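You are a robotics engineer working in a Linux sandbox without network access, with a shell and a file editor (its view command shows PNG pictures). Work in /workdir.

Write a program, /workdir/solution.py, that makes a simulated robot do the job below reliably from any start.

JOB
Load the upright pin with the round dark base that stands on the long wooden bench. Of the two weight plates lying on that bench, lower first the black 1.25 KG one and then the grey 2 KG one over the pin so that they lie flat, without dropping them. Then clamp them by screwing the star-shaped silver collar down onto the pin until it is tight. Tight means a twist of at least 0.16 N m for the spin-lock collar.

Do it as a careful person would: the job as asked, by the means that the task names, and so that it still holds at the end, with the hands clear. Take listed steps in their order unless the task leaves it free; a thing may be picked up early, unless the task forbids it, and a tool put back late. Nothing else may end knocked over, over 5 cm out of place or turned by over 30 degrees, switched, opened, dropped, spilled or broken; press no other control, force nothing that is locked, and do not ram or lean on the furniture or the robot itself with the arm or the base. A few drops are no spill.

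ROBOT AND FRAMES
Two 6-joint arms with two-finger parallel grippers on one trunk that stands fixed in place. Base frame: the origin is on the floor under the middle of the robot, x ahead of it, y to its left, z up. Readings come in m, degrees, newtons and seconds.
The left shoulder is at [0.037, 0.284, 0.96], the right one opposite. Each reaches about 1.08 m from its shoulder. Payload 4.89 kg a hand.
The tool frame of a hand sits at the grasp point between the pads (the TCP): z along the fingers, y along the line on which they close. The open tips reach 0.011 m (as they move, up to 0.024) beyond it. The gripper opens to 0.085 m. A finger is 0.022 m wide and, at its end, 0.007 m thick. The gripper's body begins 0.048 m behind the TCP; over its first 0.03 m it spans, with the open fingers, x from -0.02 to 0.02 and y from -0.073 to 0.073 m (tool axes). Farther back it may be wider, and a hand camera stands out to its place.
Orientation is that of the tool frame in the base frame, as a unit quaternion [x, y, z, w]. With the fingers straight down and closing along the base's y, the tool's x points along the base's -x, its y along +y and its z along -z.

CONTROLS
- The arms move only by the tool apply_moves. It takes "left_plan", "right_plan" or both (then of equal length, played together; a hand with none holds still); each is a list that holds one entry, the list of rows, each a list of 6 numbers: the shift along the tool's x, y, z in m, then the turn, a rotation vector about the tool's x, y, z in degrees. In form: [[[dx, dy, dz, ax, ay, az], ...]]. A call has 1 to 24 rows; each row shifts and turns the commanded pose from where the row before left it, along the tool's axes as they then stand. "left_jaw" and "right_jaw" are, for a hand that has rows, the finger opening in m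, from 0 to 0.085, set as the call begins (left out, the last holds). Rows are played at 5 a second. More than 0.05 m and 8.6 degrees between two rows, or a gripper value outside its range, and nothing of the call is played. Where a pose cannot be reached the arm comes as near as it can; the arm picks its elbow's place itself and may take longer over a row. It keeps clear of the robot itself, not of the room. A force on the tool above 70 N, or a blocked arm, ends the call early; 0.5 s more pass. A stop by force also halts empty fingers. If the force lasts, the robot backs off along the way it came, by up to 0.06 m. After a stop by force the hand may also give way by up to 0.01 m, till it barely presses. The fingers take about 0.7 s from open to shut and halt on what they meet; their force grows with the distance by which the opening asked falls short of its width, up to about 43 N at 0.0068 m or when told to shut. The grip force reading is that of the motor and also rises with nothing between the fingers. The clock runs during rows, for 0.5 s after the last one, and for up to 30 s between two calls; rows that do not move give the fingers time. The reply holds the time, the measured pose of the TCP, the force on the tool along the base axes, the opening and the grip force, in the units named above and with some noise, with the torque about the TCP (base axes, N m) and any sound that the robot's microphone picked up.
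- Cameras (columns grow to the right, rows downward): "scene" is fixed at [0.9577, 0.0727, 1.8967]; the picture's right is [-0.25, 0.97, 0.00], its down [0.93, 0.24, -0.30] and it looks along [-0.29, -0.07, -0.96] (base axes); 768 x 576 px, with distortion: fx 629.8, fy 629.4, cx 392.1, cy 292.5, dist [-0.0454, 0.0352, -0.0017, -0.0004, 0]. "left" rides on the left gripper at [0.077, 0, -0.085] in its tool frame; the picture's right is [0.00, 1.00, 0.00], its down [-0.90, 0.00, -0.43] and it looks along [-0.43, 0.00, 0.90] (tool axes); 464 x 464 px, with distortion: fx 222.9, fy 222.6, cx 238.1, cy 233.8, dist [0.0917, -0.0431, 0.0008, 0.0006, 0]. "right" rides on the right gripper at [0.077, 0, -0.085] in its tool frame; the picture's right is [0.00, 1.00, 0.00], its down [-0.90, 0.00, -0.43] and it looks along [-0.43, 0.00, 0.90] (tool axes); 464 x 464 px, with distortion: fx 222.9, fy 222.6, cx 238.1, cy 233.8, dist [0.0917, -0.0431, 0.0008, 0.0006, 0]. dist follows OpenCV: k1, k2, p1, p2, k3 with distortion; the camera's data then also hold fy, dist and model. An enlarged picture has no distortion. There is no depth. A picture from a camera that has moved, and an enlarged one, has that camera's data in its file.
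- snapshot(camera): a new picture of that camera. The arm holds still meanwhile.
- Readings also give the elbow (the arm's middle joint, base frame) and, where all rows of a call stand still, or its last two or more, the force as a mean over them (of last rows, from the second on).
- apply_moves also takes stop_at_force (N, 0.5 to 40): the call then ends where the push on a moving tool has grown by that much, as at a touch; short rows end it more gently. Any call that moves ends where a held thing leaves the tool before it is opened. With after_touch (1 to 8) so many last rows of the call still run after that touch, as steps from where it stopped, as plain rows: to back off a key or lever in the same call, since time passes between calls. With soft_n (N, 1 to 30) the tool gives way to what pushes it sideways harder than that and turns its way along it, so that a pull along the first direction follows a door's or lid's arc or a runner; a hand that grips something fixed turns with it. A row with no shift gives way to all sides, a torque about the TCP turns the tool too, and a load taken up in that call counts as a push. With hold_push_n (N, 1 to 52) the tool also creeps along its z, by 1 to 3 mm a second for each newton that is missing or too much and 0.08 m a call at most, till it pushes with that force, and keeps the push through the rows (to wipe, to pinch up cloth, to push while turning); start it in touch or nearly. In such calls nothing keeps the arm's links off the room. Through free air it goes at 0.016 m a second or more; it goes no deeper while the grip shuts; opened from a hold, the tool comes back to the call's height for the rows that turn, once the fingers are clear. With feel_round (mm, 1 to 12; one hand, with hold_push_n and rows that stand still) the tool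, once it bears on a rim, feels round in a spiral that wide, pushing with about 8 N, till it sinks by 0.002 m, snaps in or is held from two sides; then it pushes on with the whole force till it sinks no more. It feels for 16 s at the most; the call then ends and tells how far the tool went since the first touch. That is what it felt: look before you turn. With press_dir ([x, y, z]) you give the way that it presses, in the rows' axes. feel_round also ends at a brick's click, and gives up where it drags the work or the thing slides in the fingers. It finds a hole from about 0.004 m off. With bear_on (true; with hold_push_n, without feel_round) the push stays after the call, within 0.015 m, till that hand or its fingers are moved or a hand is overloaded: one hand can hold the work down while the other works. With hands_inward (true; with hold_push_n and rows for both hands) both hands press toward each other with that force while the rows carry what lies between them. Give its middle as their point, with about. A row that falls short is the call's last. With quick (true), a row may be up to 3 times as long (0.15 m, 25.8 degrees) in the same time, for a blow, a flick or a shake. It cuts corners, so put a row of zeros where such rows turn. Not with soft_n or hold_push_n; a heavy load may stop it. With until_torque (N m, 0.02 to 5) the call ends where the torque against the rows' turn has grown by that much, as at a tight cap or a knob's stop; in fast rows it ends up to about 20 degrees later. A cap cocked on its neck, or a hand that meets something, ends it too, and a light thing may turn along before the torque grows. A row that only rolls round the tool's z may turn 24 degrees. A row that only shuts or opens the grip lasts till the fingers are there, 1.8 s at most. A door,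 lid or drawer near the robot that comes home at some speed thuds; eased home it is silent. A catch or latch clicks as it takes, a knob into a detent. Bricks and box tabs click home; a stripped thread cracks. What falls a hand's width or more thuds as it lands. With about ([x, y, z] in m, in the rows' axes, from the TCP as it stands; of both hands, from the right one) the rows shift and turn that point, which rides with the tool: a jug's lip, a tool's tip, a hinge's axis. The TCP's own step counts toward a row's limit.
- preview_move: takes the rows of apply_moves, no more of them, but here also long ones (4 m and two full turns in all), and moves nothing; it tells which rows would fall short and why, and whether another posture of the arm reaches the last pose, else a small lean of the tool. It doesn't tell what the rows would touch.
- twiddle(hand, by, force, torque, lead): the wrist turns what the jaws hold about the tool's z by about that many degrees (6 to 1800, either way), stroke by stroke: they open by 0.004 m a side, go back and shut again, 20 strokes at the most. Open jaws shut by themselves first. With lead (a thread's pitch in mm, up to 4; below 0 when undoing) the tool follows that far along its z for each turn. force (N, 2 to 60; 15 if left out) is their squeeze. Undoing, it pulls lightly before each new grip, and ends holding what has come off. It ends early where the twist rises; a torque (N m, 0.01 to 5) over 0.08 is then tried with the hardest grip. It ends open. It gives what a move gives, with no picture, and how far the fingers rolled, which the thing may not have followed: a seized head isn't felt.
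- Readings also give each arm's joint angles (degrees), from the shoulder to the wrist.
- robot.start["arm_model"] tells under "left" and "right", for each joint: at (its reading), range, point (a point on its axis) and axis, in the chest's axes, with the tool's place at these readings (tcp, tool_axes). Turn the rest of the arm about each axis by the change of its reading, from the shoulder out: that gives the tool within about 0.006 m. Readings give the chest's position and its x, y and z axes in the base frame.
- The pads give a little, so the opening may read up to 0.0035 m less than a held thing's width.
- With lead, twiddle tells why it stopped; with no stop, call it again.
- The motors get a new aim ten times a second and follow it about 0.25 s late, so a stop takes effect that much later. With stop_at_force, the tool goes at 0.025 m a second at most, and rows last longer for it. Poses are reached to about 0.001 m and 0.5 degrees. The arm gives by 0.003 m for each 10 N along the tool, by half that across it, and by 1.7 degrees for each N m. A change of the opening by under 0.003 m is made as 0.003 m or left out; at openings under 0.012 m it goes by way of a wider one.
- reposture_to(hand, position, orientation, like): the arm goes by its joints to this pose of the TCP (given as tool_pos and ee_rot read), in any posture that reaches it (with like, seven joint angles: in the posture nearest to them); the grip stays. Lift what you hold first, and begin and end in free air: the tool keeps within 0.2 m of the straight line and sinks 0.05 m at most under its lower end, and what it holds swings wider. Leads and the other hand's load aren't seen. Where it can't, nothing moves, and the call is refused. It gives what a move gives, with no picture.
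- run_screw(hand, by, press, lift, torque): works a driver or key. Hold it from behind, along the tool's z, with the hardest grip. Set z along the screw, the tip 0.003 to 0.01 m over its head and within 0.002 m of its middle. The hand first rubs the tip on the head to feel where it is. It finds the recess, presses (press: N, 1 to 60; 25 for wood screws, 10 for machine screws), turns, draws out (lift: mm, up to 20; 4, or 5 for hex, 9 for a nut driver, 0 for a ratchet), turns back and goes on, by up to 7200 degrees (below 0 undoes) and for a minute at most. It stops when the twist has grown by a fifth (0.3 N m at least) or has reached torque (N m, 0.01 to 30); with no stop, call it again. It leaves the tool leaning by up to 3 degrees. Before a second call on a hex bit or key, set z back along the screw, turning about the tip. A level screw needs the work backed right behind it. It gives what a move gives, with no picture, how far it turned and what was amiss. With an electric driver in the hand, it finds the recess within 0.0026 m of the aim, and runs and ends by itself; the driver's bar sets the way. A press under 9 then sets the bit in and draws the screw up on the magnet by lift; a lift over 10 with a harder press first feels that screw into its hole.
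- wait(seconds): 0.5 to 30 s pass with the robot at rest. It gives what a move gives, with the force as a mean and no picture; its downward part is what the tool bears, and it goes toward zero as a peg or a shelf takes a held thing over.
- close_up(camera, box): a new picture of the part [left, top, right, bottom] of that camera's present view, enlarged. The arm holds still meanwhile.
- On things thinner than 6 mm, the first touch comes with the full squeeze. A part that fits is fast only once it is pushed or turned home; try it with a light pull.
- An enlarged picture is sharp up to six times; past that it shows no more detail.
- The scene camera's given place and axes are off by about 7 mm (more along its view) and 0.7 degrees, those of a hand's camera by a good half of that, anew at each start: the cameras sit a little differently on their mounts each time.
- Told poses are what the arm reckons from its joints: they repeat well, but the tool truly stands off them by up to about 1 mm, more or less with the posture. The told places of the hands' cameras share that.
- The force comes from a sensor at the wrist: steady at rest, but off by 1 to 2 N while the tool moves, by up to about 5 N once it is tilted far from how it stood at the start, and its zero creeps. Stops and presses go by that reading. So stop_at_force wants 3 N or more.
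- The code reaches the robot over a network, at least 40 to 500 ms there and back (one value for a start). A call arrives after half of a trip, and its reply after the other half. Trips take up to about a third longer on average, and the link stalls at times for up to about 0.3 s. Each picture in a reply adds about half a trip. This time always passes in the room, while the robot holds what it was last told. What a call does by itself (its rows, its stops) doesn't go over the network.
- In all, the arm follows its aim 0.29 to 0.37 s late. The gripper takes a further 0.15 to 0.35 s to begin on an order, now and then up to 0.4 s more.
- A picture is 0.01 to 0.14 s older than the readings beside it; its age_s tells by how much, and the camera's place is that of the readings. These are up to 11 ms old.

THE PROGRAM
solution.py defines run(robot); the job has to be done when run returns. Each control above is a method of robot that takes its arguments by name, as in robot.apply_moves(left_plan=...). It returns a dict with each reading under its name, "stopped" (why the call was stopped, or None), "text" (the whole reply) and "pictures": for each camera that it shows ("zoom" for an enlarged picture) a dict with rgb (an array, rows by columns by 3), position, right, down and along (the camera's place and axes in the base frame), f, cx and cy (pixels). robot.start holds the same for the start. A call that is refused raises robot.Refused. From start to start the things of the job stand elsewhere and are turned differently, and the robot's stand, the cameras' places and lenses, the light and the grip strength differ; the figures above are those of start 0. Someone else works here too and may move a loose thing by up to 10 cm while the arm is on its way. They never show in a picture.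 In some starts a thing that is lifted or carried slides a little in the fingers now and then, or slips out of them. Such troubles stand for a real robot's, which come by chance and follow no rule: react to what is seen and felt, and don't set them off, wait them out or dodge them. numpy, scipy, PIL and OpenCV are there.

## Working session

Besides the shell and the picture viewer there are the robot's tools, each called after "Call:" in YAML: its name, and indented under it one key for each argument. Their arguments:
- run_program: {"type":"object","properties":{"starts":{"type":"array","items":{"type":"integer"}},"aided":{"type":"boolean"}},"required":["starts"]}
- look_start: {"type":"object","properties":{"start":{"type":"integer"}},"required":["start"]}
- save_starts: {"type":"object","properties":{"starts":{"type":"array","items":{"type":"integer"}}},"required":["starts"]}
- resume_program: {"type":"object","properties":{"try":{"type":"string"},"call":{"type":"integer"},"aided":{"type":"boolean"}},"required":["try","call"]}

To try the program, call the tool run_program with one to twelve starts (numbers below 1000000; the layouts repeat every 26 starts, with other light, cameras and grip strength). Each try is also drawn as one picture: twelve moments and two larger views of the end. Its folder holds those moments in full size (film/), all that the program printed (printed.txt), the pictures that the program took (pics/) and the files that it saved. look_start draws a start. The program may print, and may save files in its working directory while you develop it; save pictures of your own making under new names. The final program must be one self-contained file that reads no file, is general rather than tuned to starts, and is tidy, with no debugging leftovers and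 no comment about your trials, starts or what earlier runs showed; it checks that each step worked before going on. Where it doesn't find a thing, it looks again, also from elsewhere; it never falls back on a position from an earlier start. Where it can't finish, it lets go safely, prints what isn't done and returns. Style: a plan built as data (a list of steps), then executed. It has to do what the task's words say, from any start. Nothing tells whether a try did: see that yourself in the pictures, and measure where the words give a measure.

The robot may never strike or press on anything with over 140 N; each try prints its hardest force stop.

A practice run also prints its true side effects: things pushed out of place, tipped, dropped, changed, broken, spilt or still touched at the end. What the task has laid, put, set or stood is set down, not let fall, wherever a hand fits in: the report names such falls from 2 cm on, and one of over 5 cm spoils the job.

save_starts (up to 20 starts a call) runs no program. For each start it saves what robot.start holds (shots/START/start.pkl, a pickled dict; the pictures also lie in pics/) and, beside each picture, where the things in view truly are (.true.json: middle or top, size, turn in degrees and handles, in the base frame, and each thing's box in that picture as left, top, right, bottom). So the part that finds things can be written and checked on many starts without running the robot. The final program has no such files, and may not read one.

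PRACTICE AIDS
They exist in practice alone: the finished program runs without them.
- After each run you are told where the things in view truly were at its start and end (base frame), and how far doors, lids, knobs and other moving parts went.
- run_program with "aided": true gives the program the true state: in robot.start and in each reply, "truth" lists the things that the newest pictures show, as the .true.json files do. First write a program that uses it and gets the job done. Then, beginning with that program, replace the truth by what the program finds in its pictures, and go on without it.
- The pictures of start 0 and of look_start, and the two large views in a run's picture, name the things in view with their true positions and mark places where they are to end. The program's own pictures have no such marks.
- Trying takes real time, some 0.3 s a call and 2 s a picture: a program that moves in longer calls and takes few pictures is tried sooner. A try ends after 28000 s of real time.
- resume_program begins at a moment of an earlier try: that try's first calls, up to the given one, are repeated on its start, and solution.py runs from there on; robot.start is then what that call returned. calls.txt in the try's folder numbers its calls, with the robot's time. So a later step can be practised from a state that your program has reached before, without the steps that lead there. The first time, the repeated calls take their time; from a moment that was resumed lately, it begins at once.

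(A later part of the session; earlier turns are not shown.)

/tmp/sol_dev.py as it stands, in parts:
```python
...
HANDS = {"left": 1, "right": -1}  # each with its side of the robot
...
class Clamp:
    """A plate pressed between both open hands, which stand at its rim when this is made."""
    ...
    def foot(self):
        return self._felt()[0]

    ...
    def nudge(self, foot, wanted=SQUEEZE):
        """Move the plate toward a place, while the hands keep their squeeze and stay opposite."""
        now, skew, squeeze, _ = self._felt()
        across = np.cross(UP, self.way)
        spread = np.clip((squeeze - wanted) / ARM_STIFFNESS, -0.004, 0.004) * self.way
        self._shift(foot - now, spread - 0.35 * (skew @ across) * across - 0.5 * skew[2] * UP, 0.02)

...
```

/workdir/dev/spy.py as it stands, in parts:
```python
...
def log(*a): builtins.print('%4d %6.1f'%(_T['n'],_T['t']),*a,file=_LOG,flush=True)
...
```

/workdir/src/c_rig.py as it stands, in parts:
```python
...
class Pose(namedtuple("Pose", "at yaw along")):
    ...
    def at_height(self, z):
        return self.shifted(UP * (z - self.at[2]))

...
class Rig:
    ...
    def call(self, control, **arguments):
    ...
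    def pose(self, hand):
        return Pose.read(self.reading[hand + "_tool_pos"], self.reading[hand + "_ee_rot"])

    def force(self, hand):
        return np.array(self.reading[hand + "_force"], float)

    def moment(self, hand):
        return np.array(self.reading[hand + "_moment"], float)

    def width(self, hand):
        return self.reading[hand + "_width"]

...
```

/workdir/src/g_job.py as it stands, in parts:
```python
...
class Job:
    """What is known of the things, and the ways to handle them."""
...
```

```bash
cd /workdir; grep -v nudge runs/023_start122/log.txt | sed -n 1,75p | cut -c1-220
```

```text
   0    0.0 STEP calibrate the hand cameras
   3    2.5   identify 0 ok pin 0.94(0.856,0.048,-1.8) | P 1.00(0.847,0.337,-1.8) 1.00(0.840,-0.335,-1.2) | C 0.81(0.862,-0.065,0.0) 0.39(1.002,0.668,0.0) 0.36(1.043,0.005,0.0)
   3    2.5   take_stock 0 {'pin': [0.856, 0.048], 'black': [0.847, 0.337], 'grey': [0.84, -0.335], 'collar': [0.862, -0.065]} []
  13   23.6   calibrate [ 0.9  1.3 -2.2] [-0.48 -0.06 -0.03] [0.8625 0.0473 0.7797] 
  24   45.6   calibrate [ 0.6 -2.8  4.2] [0.15 0.09 0.09] [0.8623 0.0467 0.7798] 
  24   45.6 STEP lay the black 1.25 kg plate over the pin
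  27   50.0   identify 0 ok pin 0.96(0.861,0.046,-1.7) | P 1.00(0.853,0.338,-1.8) 1.00(0.837,-0.332,-1.2) | C 0.80(0.867,-0.069,0.0) 0.38(1.010,0.672,0.0) 0.34(1.046,-0.009,0.0)
  27   50.0   take_stock 0 {'pin': [0.861, 0.046], 'black': [0.853, 0.338], 'grey': [0.837, -0.332], 'collar': [0.867, -0.069]} []
  27   50.0   plan_route [0.8605 0.0456 0.7797] [0.77   0.24   0.7797] 95.0
  27   50.0 relocate black [0.77   0.24   0.7797]
  27   50.0 find_plate black
  29   55.1   locate r0.078 n1 [0.8542 0.34   0.7797] m0.97 moved [0.8 2. ] err 
  29   55.1   best_grip left 0.0 0
  33   65.6   shut left black () 0.068 21.7 [0.8541 0.3858 0.8003] [ 0.   0.2 -0.1]
  37   75.0   TEXT ["stopped in row 11 (left hand): the force on the tool changed by as much as was asked; the commanded pose now lies on the row's line, as far along as the tool got"]
  37   75.0   touch_down True 15.9 [0.7708 0.286  0.8005] [  0.2  -0.4 -10.9] 0.068
  38   77.3 lay_on_pin black 95.0
  38   77.3 find_pin
  41   82.0   locate r0.050 n1 [0.8626 0.0468 0.7797] m0.93 moved [2.1 1.1] err 
  45   88.8   locate r0.078 n2 [0.7712 0.2402 0.7797] m1.86 moved [1.2 0.2] err 
  69  132.2   locate r0.050 n2 [0.8676 0.0503 0.7797] m0.33 moved [5.1 3.5] err 
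  73  141.7 set_down 0.7797088069879066
  83  159.2 release
  88  168.3 PRINT lay the black 1.25 kg plate over the pin: the pin is not where it was
  88  168.3 let_go
  95  181.5   identify 0 ok pin 0.97(0.914,0.046,-1.7) | P 1.00(0.768,0.241,-1.9) 1.00(0.837,-0.333,-1.2) | C 0.74(0.866,-0.074,0.0) 0.41(0.990,0.588,0.0) 0.39(1.047,-0.014,0.0)
  95  181.5   take_stock 0 {'pin': [0.914, 0.046], 'black': [0.768, 0.241], 'grey': [0.837, -0.333], 'collar': [0.866, -0.074]} []
  95  181.5   plan_route [0.8835 0.0664 0.7797] [0.7682 0.2406 0.7797] 90.0
  95  181.5 relocate pin [0.8835 0.0664 0.7797]
  95  181.5 find_pin
  97  188.5   locate r0.050 n1 [0.9153 0.0464 0.7797] m1.00 moved [ 1.7 -0. ] err 
  97  188.5   best_grip left 350.0 15
 103  202.7   shut left pin () 0.0239 21.5 [0.9148 0.047  0.8455] [ 0.2 -0.8 -0.3]
 107  210.4   TEXT ["stopped in row 11 (left hand): the force on the tool changed by as much as was asked; the commanded pose now lies on the row's line, as far along as the tool got"]
 107  210.4   touch_down True 10.4 [0.8831 0.0665 0.8454] [ 0.1  0.5 -5.6] 0.0239
 108  213.2 lay_on_pin black 90.0
 108  213.2 find_pin
 111  217.9   locate r0.050 n1 [0.8839 0.0661 0.7797] m1.00 moved [ 0.4 -0.4] err 
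 115  225.2   locate r0.078 n2 [0.7701 0.2411 0.7797] m1.89 moved [1.9 0.4] err 
 139  268.2   locate r0.050 n2 [0.8838 0.0661 0.7797] m1.60 moved [-0.1  0. ] err 
 139  268.2 thread [0.8838 0.0661 0.7797]
 144  277.4 set_down 0.7897088069879066
 151  289.7 release
 156  298.9 find_pin
 160  307.7   locate r0.078 n1 [0.8825 0.0667 0.7797] m1.00 moved [-1.4  0.6] err 
 161  307.7   locate r0.012 n1 [0.8834 0.066  0.7797] m1.00 moved [ 0.9 -0.7] err 
 161  307.7 STEP lay the grey 2 kg plate over the pin
 164  311.5   identify 1 ok pin 1.00(0.881,0.066,-1.7) 1.00(0.833,-0.330,-1.2) | P 1.00(0.886,0.062,-1.7) 1.00(0.836,-0.332,-1.2) | C 0.76(0.867,-0.067,0.0) 0.42(1.008,0.672,0.0) 0.35(1.048,-0.009,0.0)
 164  311.5   take_stock 1 {'pin': [0.881, 0.066], 'grey': [0.836, -0.332], 'collar': [0.867, -0.067]} []
 164  311.5   plan_route [0.8811 0.0664 0.7797] [ 0.77   -0.255   0.7797] 90.0
 164  311.5 relocate grey [ 0.77   -0.255   0.7797]
 164  311.5 find_plate grey
 166  316.7   locate r0.076 n1 [ 0.838  -0.3313  0.7797] m0.99 moved [1.6 0.5] err 
 166  316.7   best_grip right 0.0 0
 170  327.4   shut right grey () 0.0672 21.7 [ 0.8382 -0.2865  0.8002] [ 0.9 -4.2  0.7]
 174  337.0   TEXT ["stopped in row 15 (right hand): the force on the tool changed by as much as was asked; the commanded pose now lies on the row's line, as far along as the tool got"]
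 174  337.0   touch_down True 22.9 [ 0.77   -0.2092  0.8012] [  0.3   0.8 -16.8] 0.0672
 175  339.8 lay_on_pin grey 90.0
 175  339.8 find_pin
 178  346.3   locate r0.078 n1 [0.8823 0.0665 0.7797] m1.00 moved [1.1 0.1] err 
 179  346.3   locate r0.012 n1 [0.8833 0.0663 0.7797] m0.97 moved [ 1.  -0.2] err 
 182  350.9   locate r0.076 n2 [ 0.7699 -0.2534  0.7797] m1.75 moved [-0.1  1.6] err 
 209  400.4   locate r0.078 n2 [0.8825 0.0664 0.7797] m1.22 moved [ 0.3 -0.1] err 
 209  400.4 thread [0.8836 0.0662 0.7797]
 214  409.6 set_down 0.8097088069879066
 222  423.6 release
 227  432.8 find_pin
 230  439.5   locate r0.078 n1 [0.8824 0.0666 0.7797] m0.99 moved [0.2 0.2] err 
 231  439.5   locate r0.012 n1 [0.8834 0.0666 0.7797] m1.00 moved [ 0.9 -0.1] err 
 231  439.5 STEP put the collar on the pin
 234  443.4   identify 2 ok pin 1.00(0.882,0.066,-1.0) | P  | C 0.79(0.869,-0.071,0.0) 0.41(1.010,0.672,0.0) 0.37(1.048,-0.009,0.0)
 234  443.4   take_stock 2 {'pin': [0.882, 0.066], 'collar': [0.869, -0.071]} []
 234  443.4 seek_collar
 234  443.4 find_collar [ 0.8694 -0.071   0.7797] 0.02
 236  448.7   locate r0.013 n1 [ 0.8696 -0.07    0.7797] m0.95 moved [0.3 1. ] err 
```

```bash
cd /workdir; cat dev/build.sh; cat dev/r4.py; cat dev/show.py; grep -h -A9 "set_down 0.8[01]" runs/02[13]_*/log.txt | grep -v "^--" | awk '{print}' | grep -c nudge
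```

```text
#!/bin/sh
# dev/build.sh            -> final program;  dev/build.sh dev/spy.py [...] -> with development additions
cd /workdir && cat src/*.py "$@" > solution.py && python -m py_compile solution.py && rm -rf __pycache__ && wc -l solution.py

def run(robot):
    job=Job(robot); _T['job']=job; rig=job.rig; hand='left'
    def tr():
        r=robot.snapshot(camera='left'); return [t[1:3] for t in _things(r) if t[0]!='P']
    p=rig.pose(hand); foot=np.array([0.846,0.060,0.8332]); yaw=19.0
    for JAW in (0.058,0.056,0.0,0.0598):
        grip=grip_pose('collar',foot,yaw,0); rig.settle({hand:grip})
        force,moment=rig.force(hand),rig.moment(hand)
        rig.jaws([hand],JAW); log('shut',JAW,rig.width(hand),rig.reading['left_gripper_force'],tr())
        angle=0; twist=0
        try:
          while angle<75 and twist<0.4:
            step=20.0 if angle==0 else 5.0
            down=-UP*((0.006*step/360)*(angle<60)+0.0008*(angle==0))
            path=[grip.turned(foot,-angle-s*step).shifted(s*down) for s in np.linspace(0,1,5)]
            rig.play({hand:rows_of(path)},rest=3); angle+=step
            m=rig.moment(hand)-moment; twist=m[2]
            log('scr',angle,round(rig.pose(hand).yaw,1),rig.pose(hand).at,rig.force(hand)-force,m.round(2),rig.width(hand),rig.reading['left_gripper_force'])
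        except Setback as e: log('SETBACK',e)
        log('end',tr())
        if JAW==0.0598: break
        rig.move({hand:grip.shifted(0.0005*UP)},rest=2); log('back',rig.pose(hand).yaw,tr())
        rig.jaws([hand],JAW_OPEN)
import sys,pickle,numpy as np,cv2
from PIL import Image
D=pickle.load(open(sys.argv[1]+'/data.pkl','rb')); ns=[int(x) for x in sys.argv[3:]]; size=int(sys.argv[2])
ims=[]
for d in D:
    if d['n'] in ns:
        im=cv2.resize(np.asarray(d['pic']['rgb'],np.uint8),(size,size),interpolation=cv2.INTER_AREA); cv2.putText(im,'%d %s'%(d['n'],d['hand']),(3,14),0,0.5,(0,255,255),1); ims.append(im)
cols=max(1,min(len(ims),1600//size)); ims+=[np.zeros_like(ims[0])]*(-len(ims)%cols)
Image.fromarray(np.vstack([np.hstack(ims[i:i+cols]) for i in range(0,len(ims),cols)])).save('v/a.png')
175
```

```bash
cd /workdir; for d in runs/021_* runs/023_*; do echo $d; awk '/set_down 0.8[01]/{f=1;next} /release|PRINT/{f=0} f&&/nudge/{print}' $d/log.txt | tail -n +4 | sed 's/.*nudge//' ; done | cut -c1-100
```

```text
runs/021_start27
runs/021_start35
runs/021_start36
 [0.8278 0.1618 0.8115] [ 0.1 -3.  -1.3] F46 L19.1
 [0.8274 0.1618 0.8107] [ 0.  -3.  -0.3] F45 L17.6
 [0.8276 0.1614 0.8103] [ 0.2 -3.2 -0.4] F44 L10.8
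 [0.8276 0.1612 0.8103] [ 0.2 -3.2 -0.4] F46 L5.5
 [0.8278 0.1613 0.8102] [ 0.2 -3.2 -0.4] F44 L-1.8
runs/021_start37
 [0.7955 0.0866 0.8123] [ 0.3 -3.5  0.4] F45 L19.4
 [0.7954 0.0863 0.8106] [ 0.7 -3.3 -0.1] F46 L18.0
 [0.7949 0.0863 0.81  ] [ 0.6 -3.  -0.8] F43 L13.0
 [0.7952 0.0865 0.81  ] [ 0.6 -3.  -0.8] F46 L6.8
 [0.7954 0.0866 0.81  ] [ 0.4 -3.1 -0.8] F45 L-1.0
runs/021_start39
 [0.7549 0.0309 0.8115] [ 1.9 -3.8 -0.1] F44 L19.1
 [0.7546 0.0315 0.8103] [ 1.7 -3.6 -0.5] F46 L17.3
 [0.7547 0.0315 0.8101] [ 1.4 -3.7 -0.3] F45 L11.3
 [0.7548 0.0316 0.8101] [ 1.4 -3.5 -0.3] F45 L6.2
 [0.7547 0.0313 0.81  ] [ 1.6 -3.6 -0.2] F45 L-2.2
runs/021_start41
 [0.8456 0.0596 0.8126] [ 0.5 -3.4  0.5] F45 L20.3
 [0.8457 0.06   0.811 ] [-0.1 -3.7 -0.4] F46 L18.4
 [0.8458 0.0592 0.8109] [ 0.7 -3.4 -0.6] F45 L12.7
 [0.8457 0.0593 0.8109] [ 0.5 -3.3 -0.6] F45 L8.4
 [0.8456 0.0594 0.8109] [ 0.2 -3.4 -0.5] F45 L2.5
runs/021_start42
 [0.7377 0.0601 0.8118] [ 0.7 -3.  -0.5] F46 L18.9
 [0.7377 0.0608 0.8101] [ 0.9 -3.4  0.2] F44 L17.2
 [0.7376 0.0607 0.8101] [ 0.7 -3.4  0.1] F46 L10.1
 [0.7376 0.0604 0.8101] [ 0.7 -3.4  0.1] F45 L3.4
 [0.7377 0.0603 0.81  ] [ 0.6 -3.4  0.1] F47 L-4.4
runs/021_start43
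 [0.7813 0.1338 0.812 ] [ 1.  -3.7  0.1] F45 L18.5
 [0.7813 0.1339 0.8113] [ 0.9 -3.6 -0.7] F45 L13.9
 [0.7815 0.134  0.8111] [ 0.7 -3.6 -0.7] F46 L8.7
 [0.7815 0.134  0.811 ] [ 0.9 -3.6 -0.8] F45 L1.2
runs/021_start45
 [0.7567 0.022  0.8127] [ 0.5 -4.4 -0.6] F45 L19.2
 [0.7568 0.0217 0.811 ] [ 1.1 -4.5 -0.6] F46 L17.0
 [0.7568 0.0219 0.8105] [ 0.9 -4.6 -1.1] F45 L12.6
 [0.7568 0.0218 0.8105] [ 0.6 -4.6 -1.1] F45 L6.0
 [0.757  0.0216 0.8104] [ 0.7 -4.6 -1. ] F44 L-1.7
runs/021_start46
 [ 0.7366 -0.0229  0.8122] [ 0.6 -4.1  0.2] F45 L20.1
 [ 0.7364 -0.0222  0.8108] [ 0.8 -4.   0.1] F44 L19.2
 [ 0.7369 -0.0223  0.8101] [ 0.7 -4.2 -0.4] F46 L12.3
 [ 0.737  -0.0225  0.81  ] [ 0.7 -4.1 -0.4] F44 L4.8
 [ 0.7371 -0.0225  0.81  ] [ 0.6 -4.1 -0.4] F45 L-0.1
runs/021_start50
 [0.8087 0.096  0.8126] [ 0.9 -2.8 -0.4] F45 L20.0
 [0.8086 0.0963 0.8111] [ 1.  -2.7  0.1] F44 L18.1
 [0.8089 0.096  0.8108] [ 0.8 -2.7  0.1] F45 L13.0
 [0.8092 0.0958 0.8108] [ 0.7 -2.5 -0.1] F47 L6.1
 [0.8091 0.0957 0.8107] [ 1.  -2.4  0. ] F44 L0.7
runs/021_start51
 [0.8079 0.0344 0.8127] [ 0.8 -3.  -0.3] F45 L20.2
 [0.8077 0.0349 0.8111] [ 0.9 -3.  -0.1] F45 L20.4
 [0.8071 0.0343 0.8103] [ 0.9 -3.1  0.1] F46 L15.0
 [0.8073 0.0343 0.8103] [ 1.1 -2.9  0.1] F45 L7.9
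 [0.8078 0.034  0.8101] [ 1.1 -2.9  0.2] F45 L1.1
runs/023_start109
 [0.8199 0.0927 0.8121] [ 1.  -3.1  0.1] F45 L18.8
 [0.8204 0.0932 0.8112] [ 0.9 -3.  -0.7] F45 L15.2
 [0.8207 0.0933 0.8107] [ 0.5 -3.3 -0.9] F45 L13.4
 [0.8207 0.0932 0.8106] [ 0.2 -3.3 -0.9] F44 L4.2
 [0.8206 0.093  0.8105] [ 0.7 -3.2 -0.8] F46 L-1.6
runs/023_start122
 [0.884  0.066  0.8116] [ 0.1 -3.7 -0.7] F44 L19.8
 [0.8835 0.0666 0.8105] [-0.4 -3.4 -0.1] F46 L17.4
 [0.8838 0.0667 0.8102] [-0.1 -3.3 -0.3] F45 L11.1
 [0.8832 0.0667 0.8101] [ 0.1 -3.3 -0.2] F45 L5.4
 [0.8839 0.0666 0.8101] [ 0.1 -3.2 -0.2] F45 L0.9
runs/023_start27
 [0.8051 0.011  0.8118] [ 0.8 -2.8  0.2] F43 L19.9
 [0.8062 0.0107 0.8107] [ 0.8 -2.7 -0.1] F46 L18.4
 [0.8057 0.0108 0.8102] [ 0.4 -2.7 -0.7] F44 L12.3
 [0.8054 0.0111 0.8101] [ 0.9 -3.  -0.5] F46 L5.9
 [0.8053 0.0111 0.81  ] [ 0.7 -3.  -0.4] F44 L-0.4
runs/023_start35
 [0.809  0.0525 0.812 ] [ 0.6 -4.   0.2] F46 L18.7
 [0.808  0.0528 0.8106] [ 1.2 -4.   0.3] F44 L16.1
 [0.8087 0.0528 0.8105] [ 1.  -4.   0.3] F46 L11.9
 [0.8087 0.0527 0.8104] [ 0.8 -4.   0.3] F45 L3.2
 [0.8086 0.0525 0.8103] [ 1.1 -3.9  0.2] F46 L-3.4
runs/023_start41
 [0.8462 0.0595 0.8121] [ 0.3 -3.6 -0.5] F44 L20.3
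 [0.8456 0.0597 0.8108] [ 0.2 -3.5 -0.2] F45 L18.2
 [0.8465 0.0593 0.8111] [ 0.8 -3.3 -0.3] F46 L18.0
 [0.846  0.0596 0.8097] [ 0.8 -3.3  0. ] F45 L7.7
 [0.846  0.0599 0.8097] [ 0.5 -3.3  0. ] F45 L3.1
 [0.8461 0.06   0.8096] [ 0.8 -3.3  0. ] F45 L-4.1
runs/023_start54
 [0.754  0.1017 0.8114] [ 0.3 -3.8  0.1] F44 L19.7
 [0.754  0.1011 0.8107] [ 1.2 -3.7 -0.4] F45 L15.4
 [0.7541 0.1009 0.8107] [ 1.1 -3.8 -0.3] F46 L9.4
 [0.7547 0.101  0.8106] [ 0.8 -3.7 -0.2] F45 L2.7
runs/023_start59
 [ 0.7483 -0.0281  0.8112] [ 1.  -2.9  1.4] F45 L18.5
 [ 0.749  -0.0282  0.8101] [ 0.6 -3.1 -0.4] F46 L15.1
 [ 0.7491 -0.0283  0.81  ] [ 0.8 -3.  -0.4] F45 L9.3
 [ 0.749  -0.0283  0.81  ] [ 0.7 -3.  -0.4] F46 L1.6
runs/023_start64
 [0.737  0.0949 0.8118] [ 0.8 -3.9  0.6] F45 L19.6
 [0.7369 0.0946 0.8109] [ 0.8 -3.9  0.2] F45 L17.0
 [0.7372 0.095  0.8107] [ 1.  -3.8  0.3] F44 L9.2
 [0.7373 0.0947 0.8107] [ 1.  -3.8  0.3] F45 L4.6
 [0.7373 0.0946 0.8106] [ 0.7 -3.9  0.2] F47 L-5.5
runs/023_start73
 [0.8927 0.0873 0.8123] [-1.  -2.5 -0.4] F44 L19.4
 [0.893  0.0872 0.8105] [-0.7 -2.5  0.4] F47 L18.3
 [0.8926 0.0871 0.8102] [-0.5 -2.5  0.7] F44 L12.1
runs/023_start75
 [0.8793 0.1049 0.8117] [-0.3 -3.2 -0.1] F45 L19.5
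 [0.8796 0.1043 0.8105] [-0.5 -2.9  0. ] F45 L17.6
 [0.8791 0.1041 0.8104] [ 0.1 -2.7  0. ] F45 L10.9
 [0.8792 0.1043 0.8104] [-0.  -2.7  0. ] F46 L4.4
 [0.8796 0.1046 0.8104] [-0.2 -2.8  0. ] F45 L-0.9
runs/023_start78
 [0.8027 0.0811 0.8123] [ 0.7 -3.3  0.9] F45 L19.2
 [0.8032 0.0812 0.811 ] [ 1.3 -3.3 -1. ] F45 L16.9
 [0.803  0.0818 0.8108] [ 1.2 -3.6 -1.3] F44 L11.9
 [0.8032 0.0819 0.8107] [ 1.  -3.7 -1.2] F45 L5.3
 [0.803  0.0817 0.8106] [ 0.8 -3.7 -1.2] F45 L-1.4
runs/023_start82
 [0.8918 0.0577 0.8121] [-0.3 -3.5  0.7] F45 L18.8
 [0.8925 0.0574 0.8107] [-0.6 -3.6 -0.5] F45 L16.3
 [0.8923 0.0575 0.8105] [-0.5 -3.5 -0.4] F46 L11.7
 [0.8921 0.0575 0.8105] [-0.6 -3.5 -0.4] F46 L5.7
 [0.8921 0.0575 0.8106] [-0.  -3.5 -0.5] F44 L-1.5
```

```bash
cd /workdir; cat > dev/r5.py <<'EOF'

def run(robot):
    job=Job(robot); _T['job']=job; rig=job.rig
    def tr():
        r=robot.snapshot(camera='scene')
        return [(t['name'][:6],t['centre'],t['yaw'],t['tilt']) for t in r['truth'] if t['name'] in _KEYS]
    log('truth',tr())
    for h in HANDS: log(h,rig.pose(h),rig.force(h),rig.moment(h),rig.width(h),rig.reading[h+'_joint angles'])
    for h in HANDS: rig.call('snapshot',camera=h)
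    c=Clamp(rig,'grey',80.0); c.zeros={h:np.zeros(3) for h in HANDS}
    place=c.foot
    for i in range(4):
        try: c.nudge(at_height(place,c.foot[2]-0.002))
        except Setback as e: log('SETBACK',e); log('truth',tr()); break
        for h in HANDS: log(h,rig.pose(h).at,rig.force(h),rig.moment(h))
        log('truth',tr())
    for h in HANDS: log(h,rig.pose(h),rig.force(h),rig.moment(h),rig.width(h),rig.reading[h+'_joint angles'])
    for h in HANDS: rig.call('snapshot',camera=h)
    pickle.dump(_PICS,open('data.pkl','wb'))
EOF
dev/build.sh dev/spy.py dev/r5.py
```

```text
1256 solution.py
```

Call:
resume_program:
  try: "023_start73"
  call: 160
  aided: true

```text
start 73: the program ran to its end; ended at 353 s after 13 calls; force stops 0; side effects: dumb plate is still touched; picture: runs/024_start73/film.png
truly, at the start (base frame, m): weight plate middle [0.865, 0.419, 0.79], turned 165.0 degrees; loading pin middle [0.952, 0.037, 0.819], turned 167.0 degrees; weight plate middle [0.832, -0.353, 0.79], turned 119.0 degrees
truly, at the end (base frame, m): weight plate middle [0.892, 0.086, 0.8], turned 164.0 degrees; loading pin middle [0.893, 0.086, 0.819], turned 167.0 degrees; weight plate middle [0.893, 0.087, 0.82], turned 119.0 degrees; spin-lock collar middle [0.92, -0.07, 0.791], turned -90.0 degrees; thumb screw middle [1.02, 0.15, 0.786], turned 30.0 degrees; cream keyboard second control key middle [1.026, 0.199, 0.806], slid to -0.0 (shut 0.0, open 0.004); cream keyboard menu key middle [1.026, 0.223, 0.806], slid to -0.0 (shut 0.0, open 0.004); cream keyboard fn key middle [1.026, 0.247, 0.806], slid to -0.0 (shut 0.0, open 0.004); cream keyboard second shift key middle [1.045, 0.213, 0.806], slid to -0.0 (shut 0.0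, open 0.004); cream keyboard second alt key middle [1.026, 0.27, 0.806], slid to -0.0 (shut 0.0, open 0.004); cream keyboard query key middle [1.045, 0.249, 0.806], slid to -0.0 (shut 0.0, open 0.004); orange keycap middle [1.064, 0.209, 0.806], turned -90.0 degrees; cream keyboard dot key middle [1.045, 0.268, 0.806], slid to -0.0 (shut 0.0, open 0.004); cream keyboard quote key middle [1.064, 0.24, 0.806], slid to -0.0 (shut 0.0, open 0.004); cream keyboard slash key middle [1.083, 0.202, 0.806], slid to -0.0 (shut 0.0, open 0.004); cream keyboard semicolon key middle [1.064, 0.259, 0.806], slid to -0.0 (shut 0.0, open 0.004)
truly, parts that move: cream keyboard second control key slides from 0 (shut) to 4 (open) mm: -0 at the start, -0 to -0 on the way, -0 at the end; cream keyboard menu key slides from 0 (shut) to 4 (open) mm: -0 at the start, -0 to -0 on the way, -0 at the end; cream keyboard second shift key slides from 0 (shut) to 4 (open) mm: -0 at the start, -0 to -0 on the way, -0 at the end; cream keyboard fn key slides from 0 (shut) to 4 (open) mm: -0 at the start, -0 to -0 on the way, -0 at the end; cream keyboard slash key slides from 0 (shut) to 4 (open) mm: -0 at the start, -0 to -0 on the way, -0 at the end; cream keyboard query key slides from 0 (shut) to 4 (open) mm: -0 at the start, -0 to -0 on the way, -0 at the end; battery tester test button slides from 0 (shut) to 2 (open) mm: -0 at the start, -0 to -0 on the way, -0 at the end; cream keyboard quote key slides from 0 (shut) to 4 (open) mm: -0 at the start, -0 to -0 on the way, -0 at the end
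```

```bash
cd /workdir; cut -c1-330 runs/024_start73/log.txt; ls runs/024_start73/pics
```

```text
   0    0.0 truth [('weight', [0.892, 0.086, 0.8], 164.0, 0), ('loadin', [0.893, 0.086, 0.819], 167.0, 0), ('weight', [0.893, 0.087, 0.82], 119.0, 0), ('spin-l', [0.92, -0.07, 0.791], -90.0, 0)]
   0    0.0 left Pose(at=array([0.9062, 0.1635, 0.8271]), yaw=-99.63565697158057, along=array([-0.046 , -0.2286, -0.9724])) [ 8.6 43.4 -3.6] [ 0.23 -0.31 -0.18] 0.0855 [4.5, 65.0, 0.0, 35.8, 99.2, 76.7, -95.4]
   0    0.0 right Pose(at=array([0.879 , 0.0108, 0.8262]), yaw=80.1135390953921, along=array([ 0.0354,  0.2296, -0.9726])) [-10.6 -42.7  -7.4] [-0.35 -0.29  0.49] 0.0855 [16.2, 68.9, 0.0, 30.1, 104.7, 77.9, -63.3]
   3  344.1   nudge [0.8925 0.0872 0.8102] [-0.3 -2.7  0.9] F45 L7.8
   3  344.1 left [0.9061 0.1636 0.8271] [ 8.7 44.5 -2.5] [ 0.22 -0.71 -0.1 ]
   3  344.1 right [0.879  0.0109 0.8262] [-10.8 -43.   -5.3] [-0.27  0.04  0.55]
   3  344.1 truth [('weight', [0.892, 0.086, 0.8], 164.0, 0), ('loadin', [0.893, 0.086, 0.819], 167.0, 0), ('weight', [0.893, 0.087, 0.82], 119.0, 0), ('spin-l', [0.92, -0.07, 0.791], -90.0, 0)]
   4  346.5   nudge [0.8926 0.0874 0.8102] [-0.2 -2.6  0.9] F45 L0.9
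   4  346.5 left [0.9062 0.1638 0.8271] [ 6.8 45.3  1.6] [ 0.08 -1.   -0.11]
   4  346.5 right [0.879  0.011  0.8262] [ -9.4 -42.9  -2.5] [-0.18  0.4   0.54]
   4  346.5 truth [('weight', [0.892, 0.086, 0.8], 164.0, 0), ('loadin', [0.893, 0.086, 0.819], 167.0, 0), ('weight', [0.893, 0.087, 0.82], 119.0, 0), ('spin-l', [0.92, -0.07, 0.791], -90.0, 0)]
   5  348.9   nudge [0.8927 0.0874 0.8101] [ 0.  -2.7  0.7] F45 L-7.0
   5  348.9 left [0.9064 0.1638 0.8269] [11.3 44.1  7.4] [ 0.37  0.92 -0.35]
   5  348.9 right [0.879  0.0111 0.8262] [-12.  -43.4  -0.4] [-0.36 -0.51  0.46]
   5  348.9 truth [('weight', [0.892, 0.086, 0.8], 164.0, 0), ('loadin', [0.893, 0.086, 0.819], 167.0, 0), ('weight', [0.893, 0.087, 0.82], 119.0, 0), ('spin-l', [0.92, -0.07, 0.791], -90.0, 0)]
   6  351.2   nudge [0.8927 0.0874 0.8099] [-0.1 -2.7  0.4] F46 L-12.2
   6  351.2 left [0.9064 0.1638 0.8266] [10.4 46.3 11.4] [ 0.31  0.84 -0.35]
   6  351.2 right [0.8791 0.0111 0.8262] [-12.3 -43.5   0.8] [-0.31 -0.53  0.38]
   6  351.2 truth [('weight', [0.892, 0.086, 0.8], 164.0, 0), ('loadin', [0.893, 0.086, 0.819], 167.0, 0), ('weight', [0.893, 0.087, 0.82], 119.0, 0), ('spin-l', [0.92, -0.07, 0.791], -90.0, 0)]
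   6  351.2 left Pose(at=array([0.9064, 0.1638, 0.8266]), yaw=-99.72383817844208, along=array([-0.0409, -0.2319, -0.9719])) [10.4 46.3 11.4] [ 0.31  0.84 -0.35] 0.086 [4.4, 65.0, 0.0, 36.1, 99.7, 76.5, -95.5]
   6  351.2 right Pose(at=array([0.8791, 0.0111, 0.8262]), yaw=80.02514859644094, along=array([ 0.036 ,  0.2352, -0.9713])) [-12.3 -43.5   0.8] [-0.31 -0.53  0.38] 0.0855 [16.1, 68.9, 0.0, 30.3, 105.0, 77.5, -63.3]
198_scene.json
198_scene.png
199_left.json
199_left.png
200_right.json
200_right.png
202_scene.json
202_scene.png
204_scene.json
204_scene.png
206_scene.json
206_scene.png
208_scene.json
208_scene.png
209_left.json
209_left.png
210_right.json
210_right.png
```

```bash
cd /workdir; python -c "
from PIL import Image
a=[Image.open('runs/024_start73/pics/%s.png'%n).convert('RGB').resize((750,750),Image.LANCZOS) for n in ('199_left','200_right')]
o=Image.new('RGB',(1500,750)); o.paste(a[0],(0,0)); o.paste(a[1],(750,0)); o.save('v/b.png')"; python dev/show.py runs/023_start73 520 103 121 169 177 192 197
```

```text
(no output)
```

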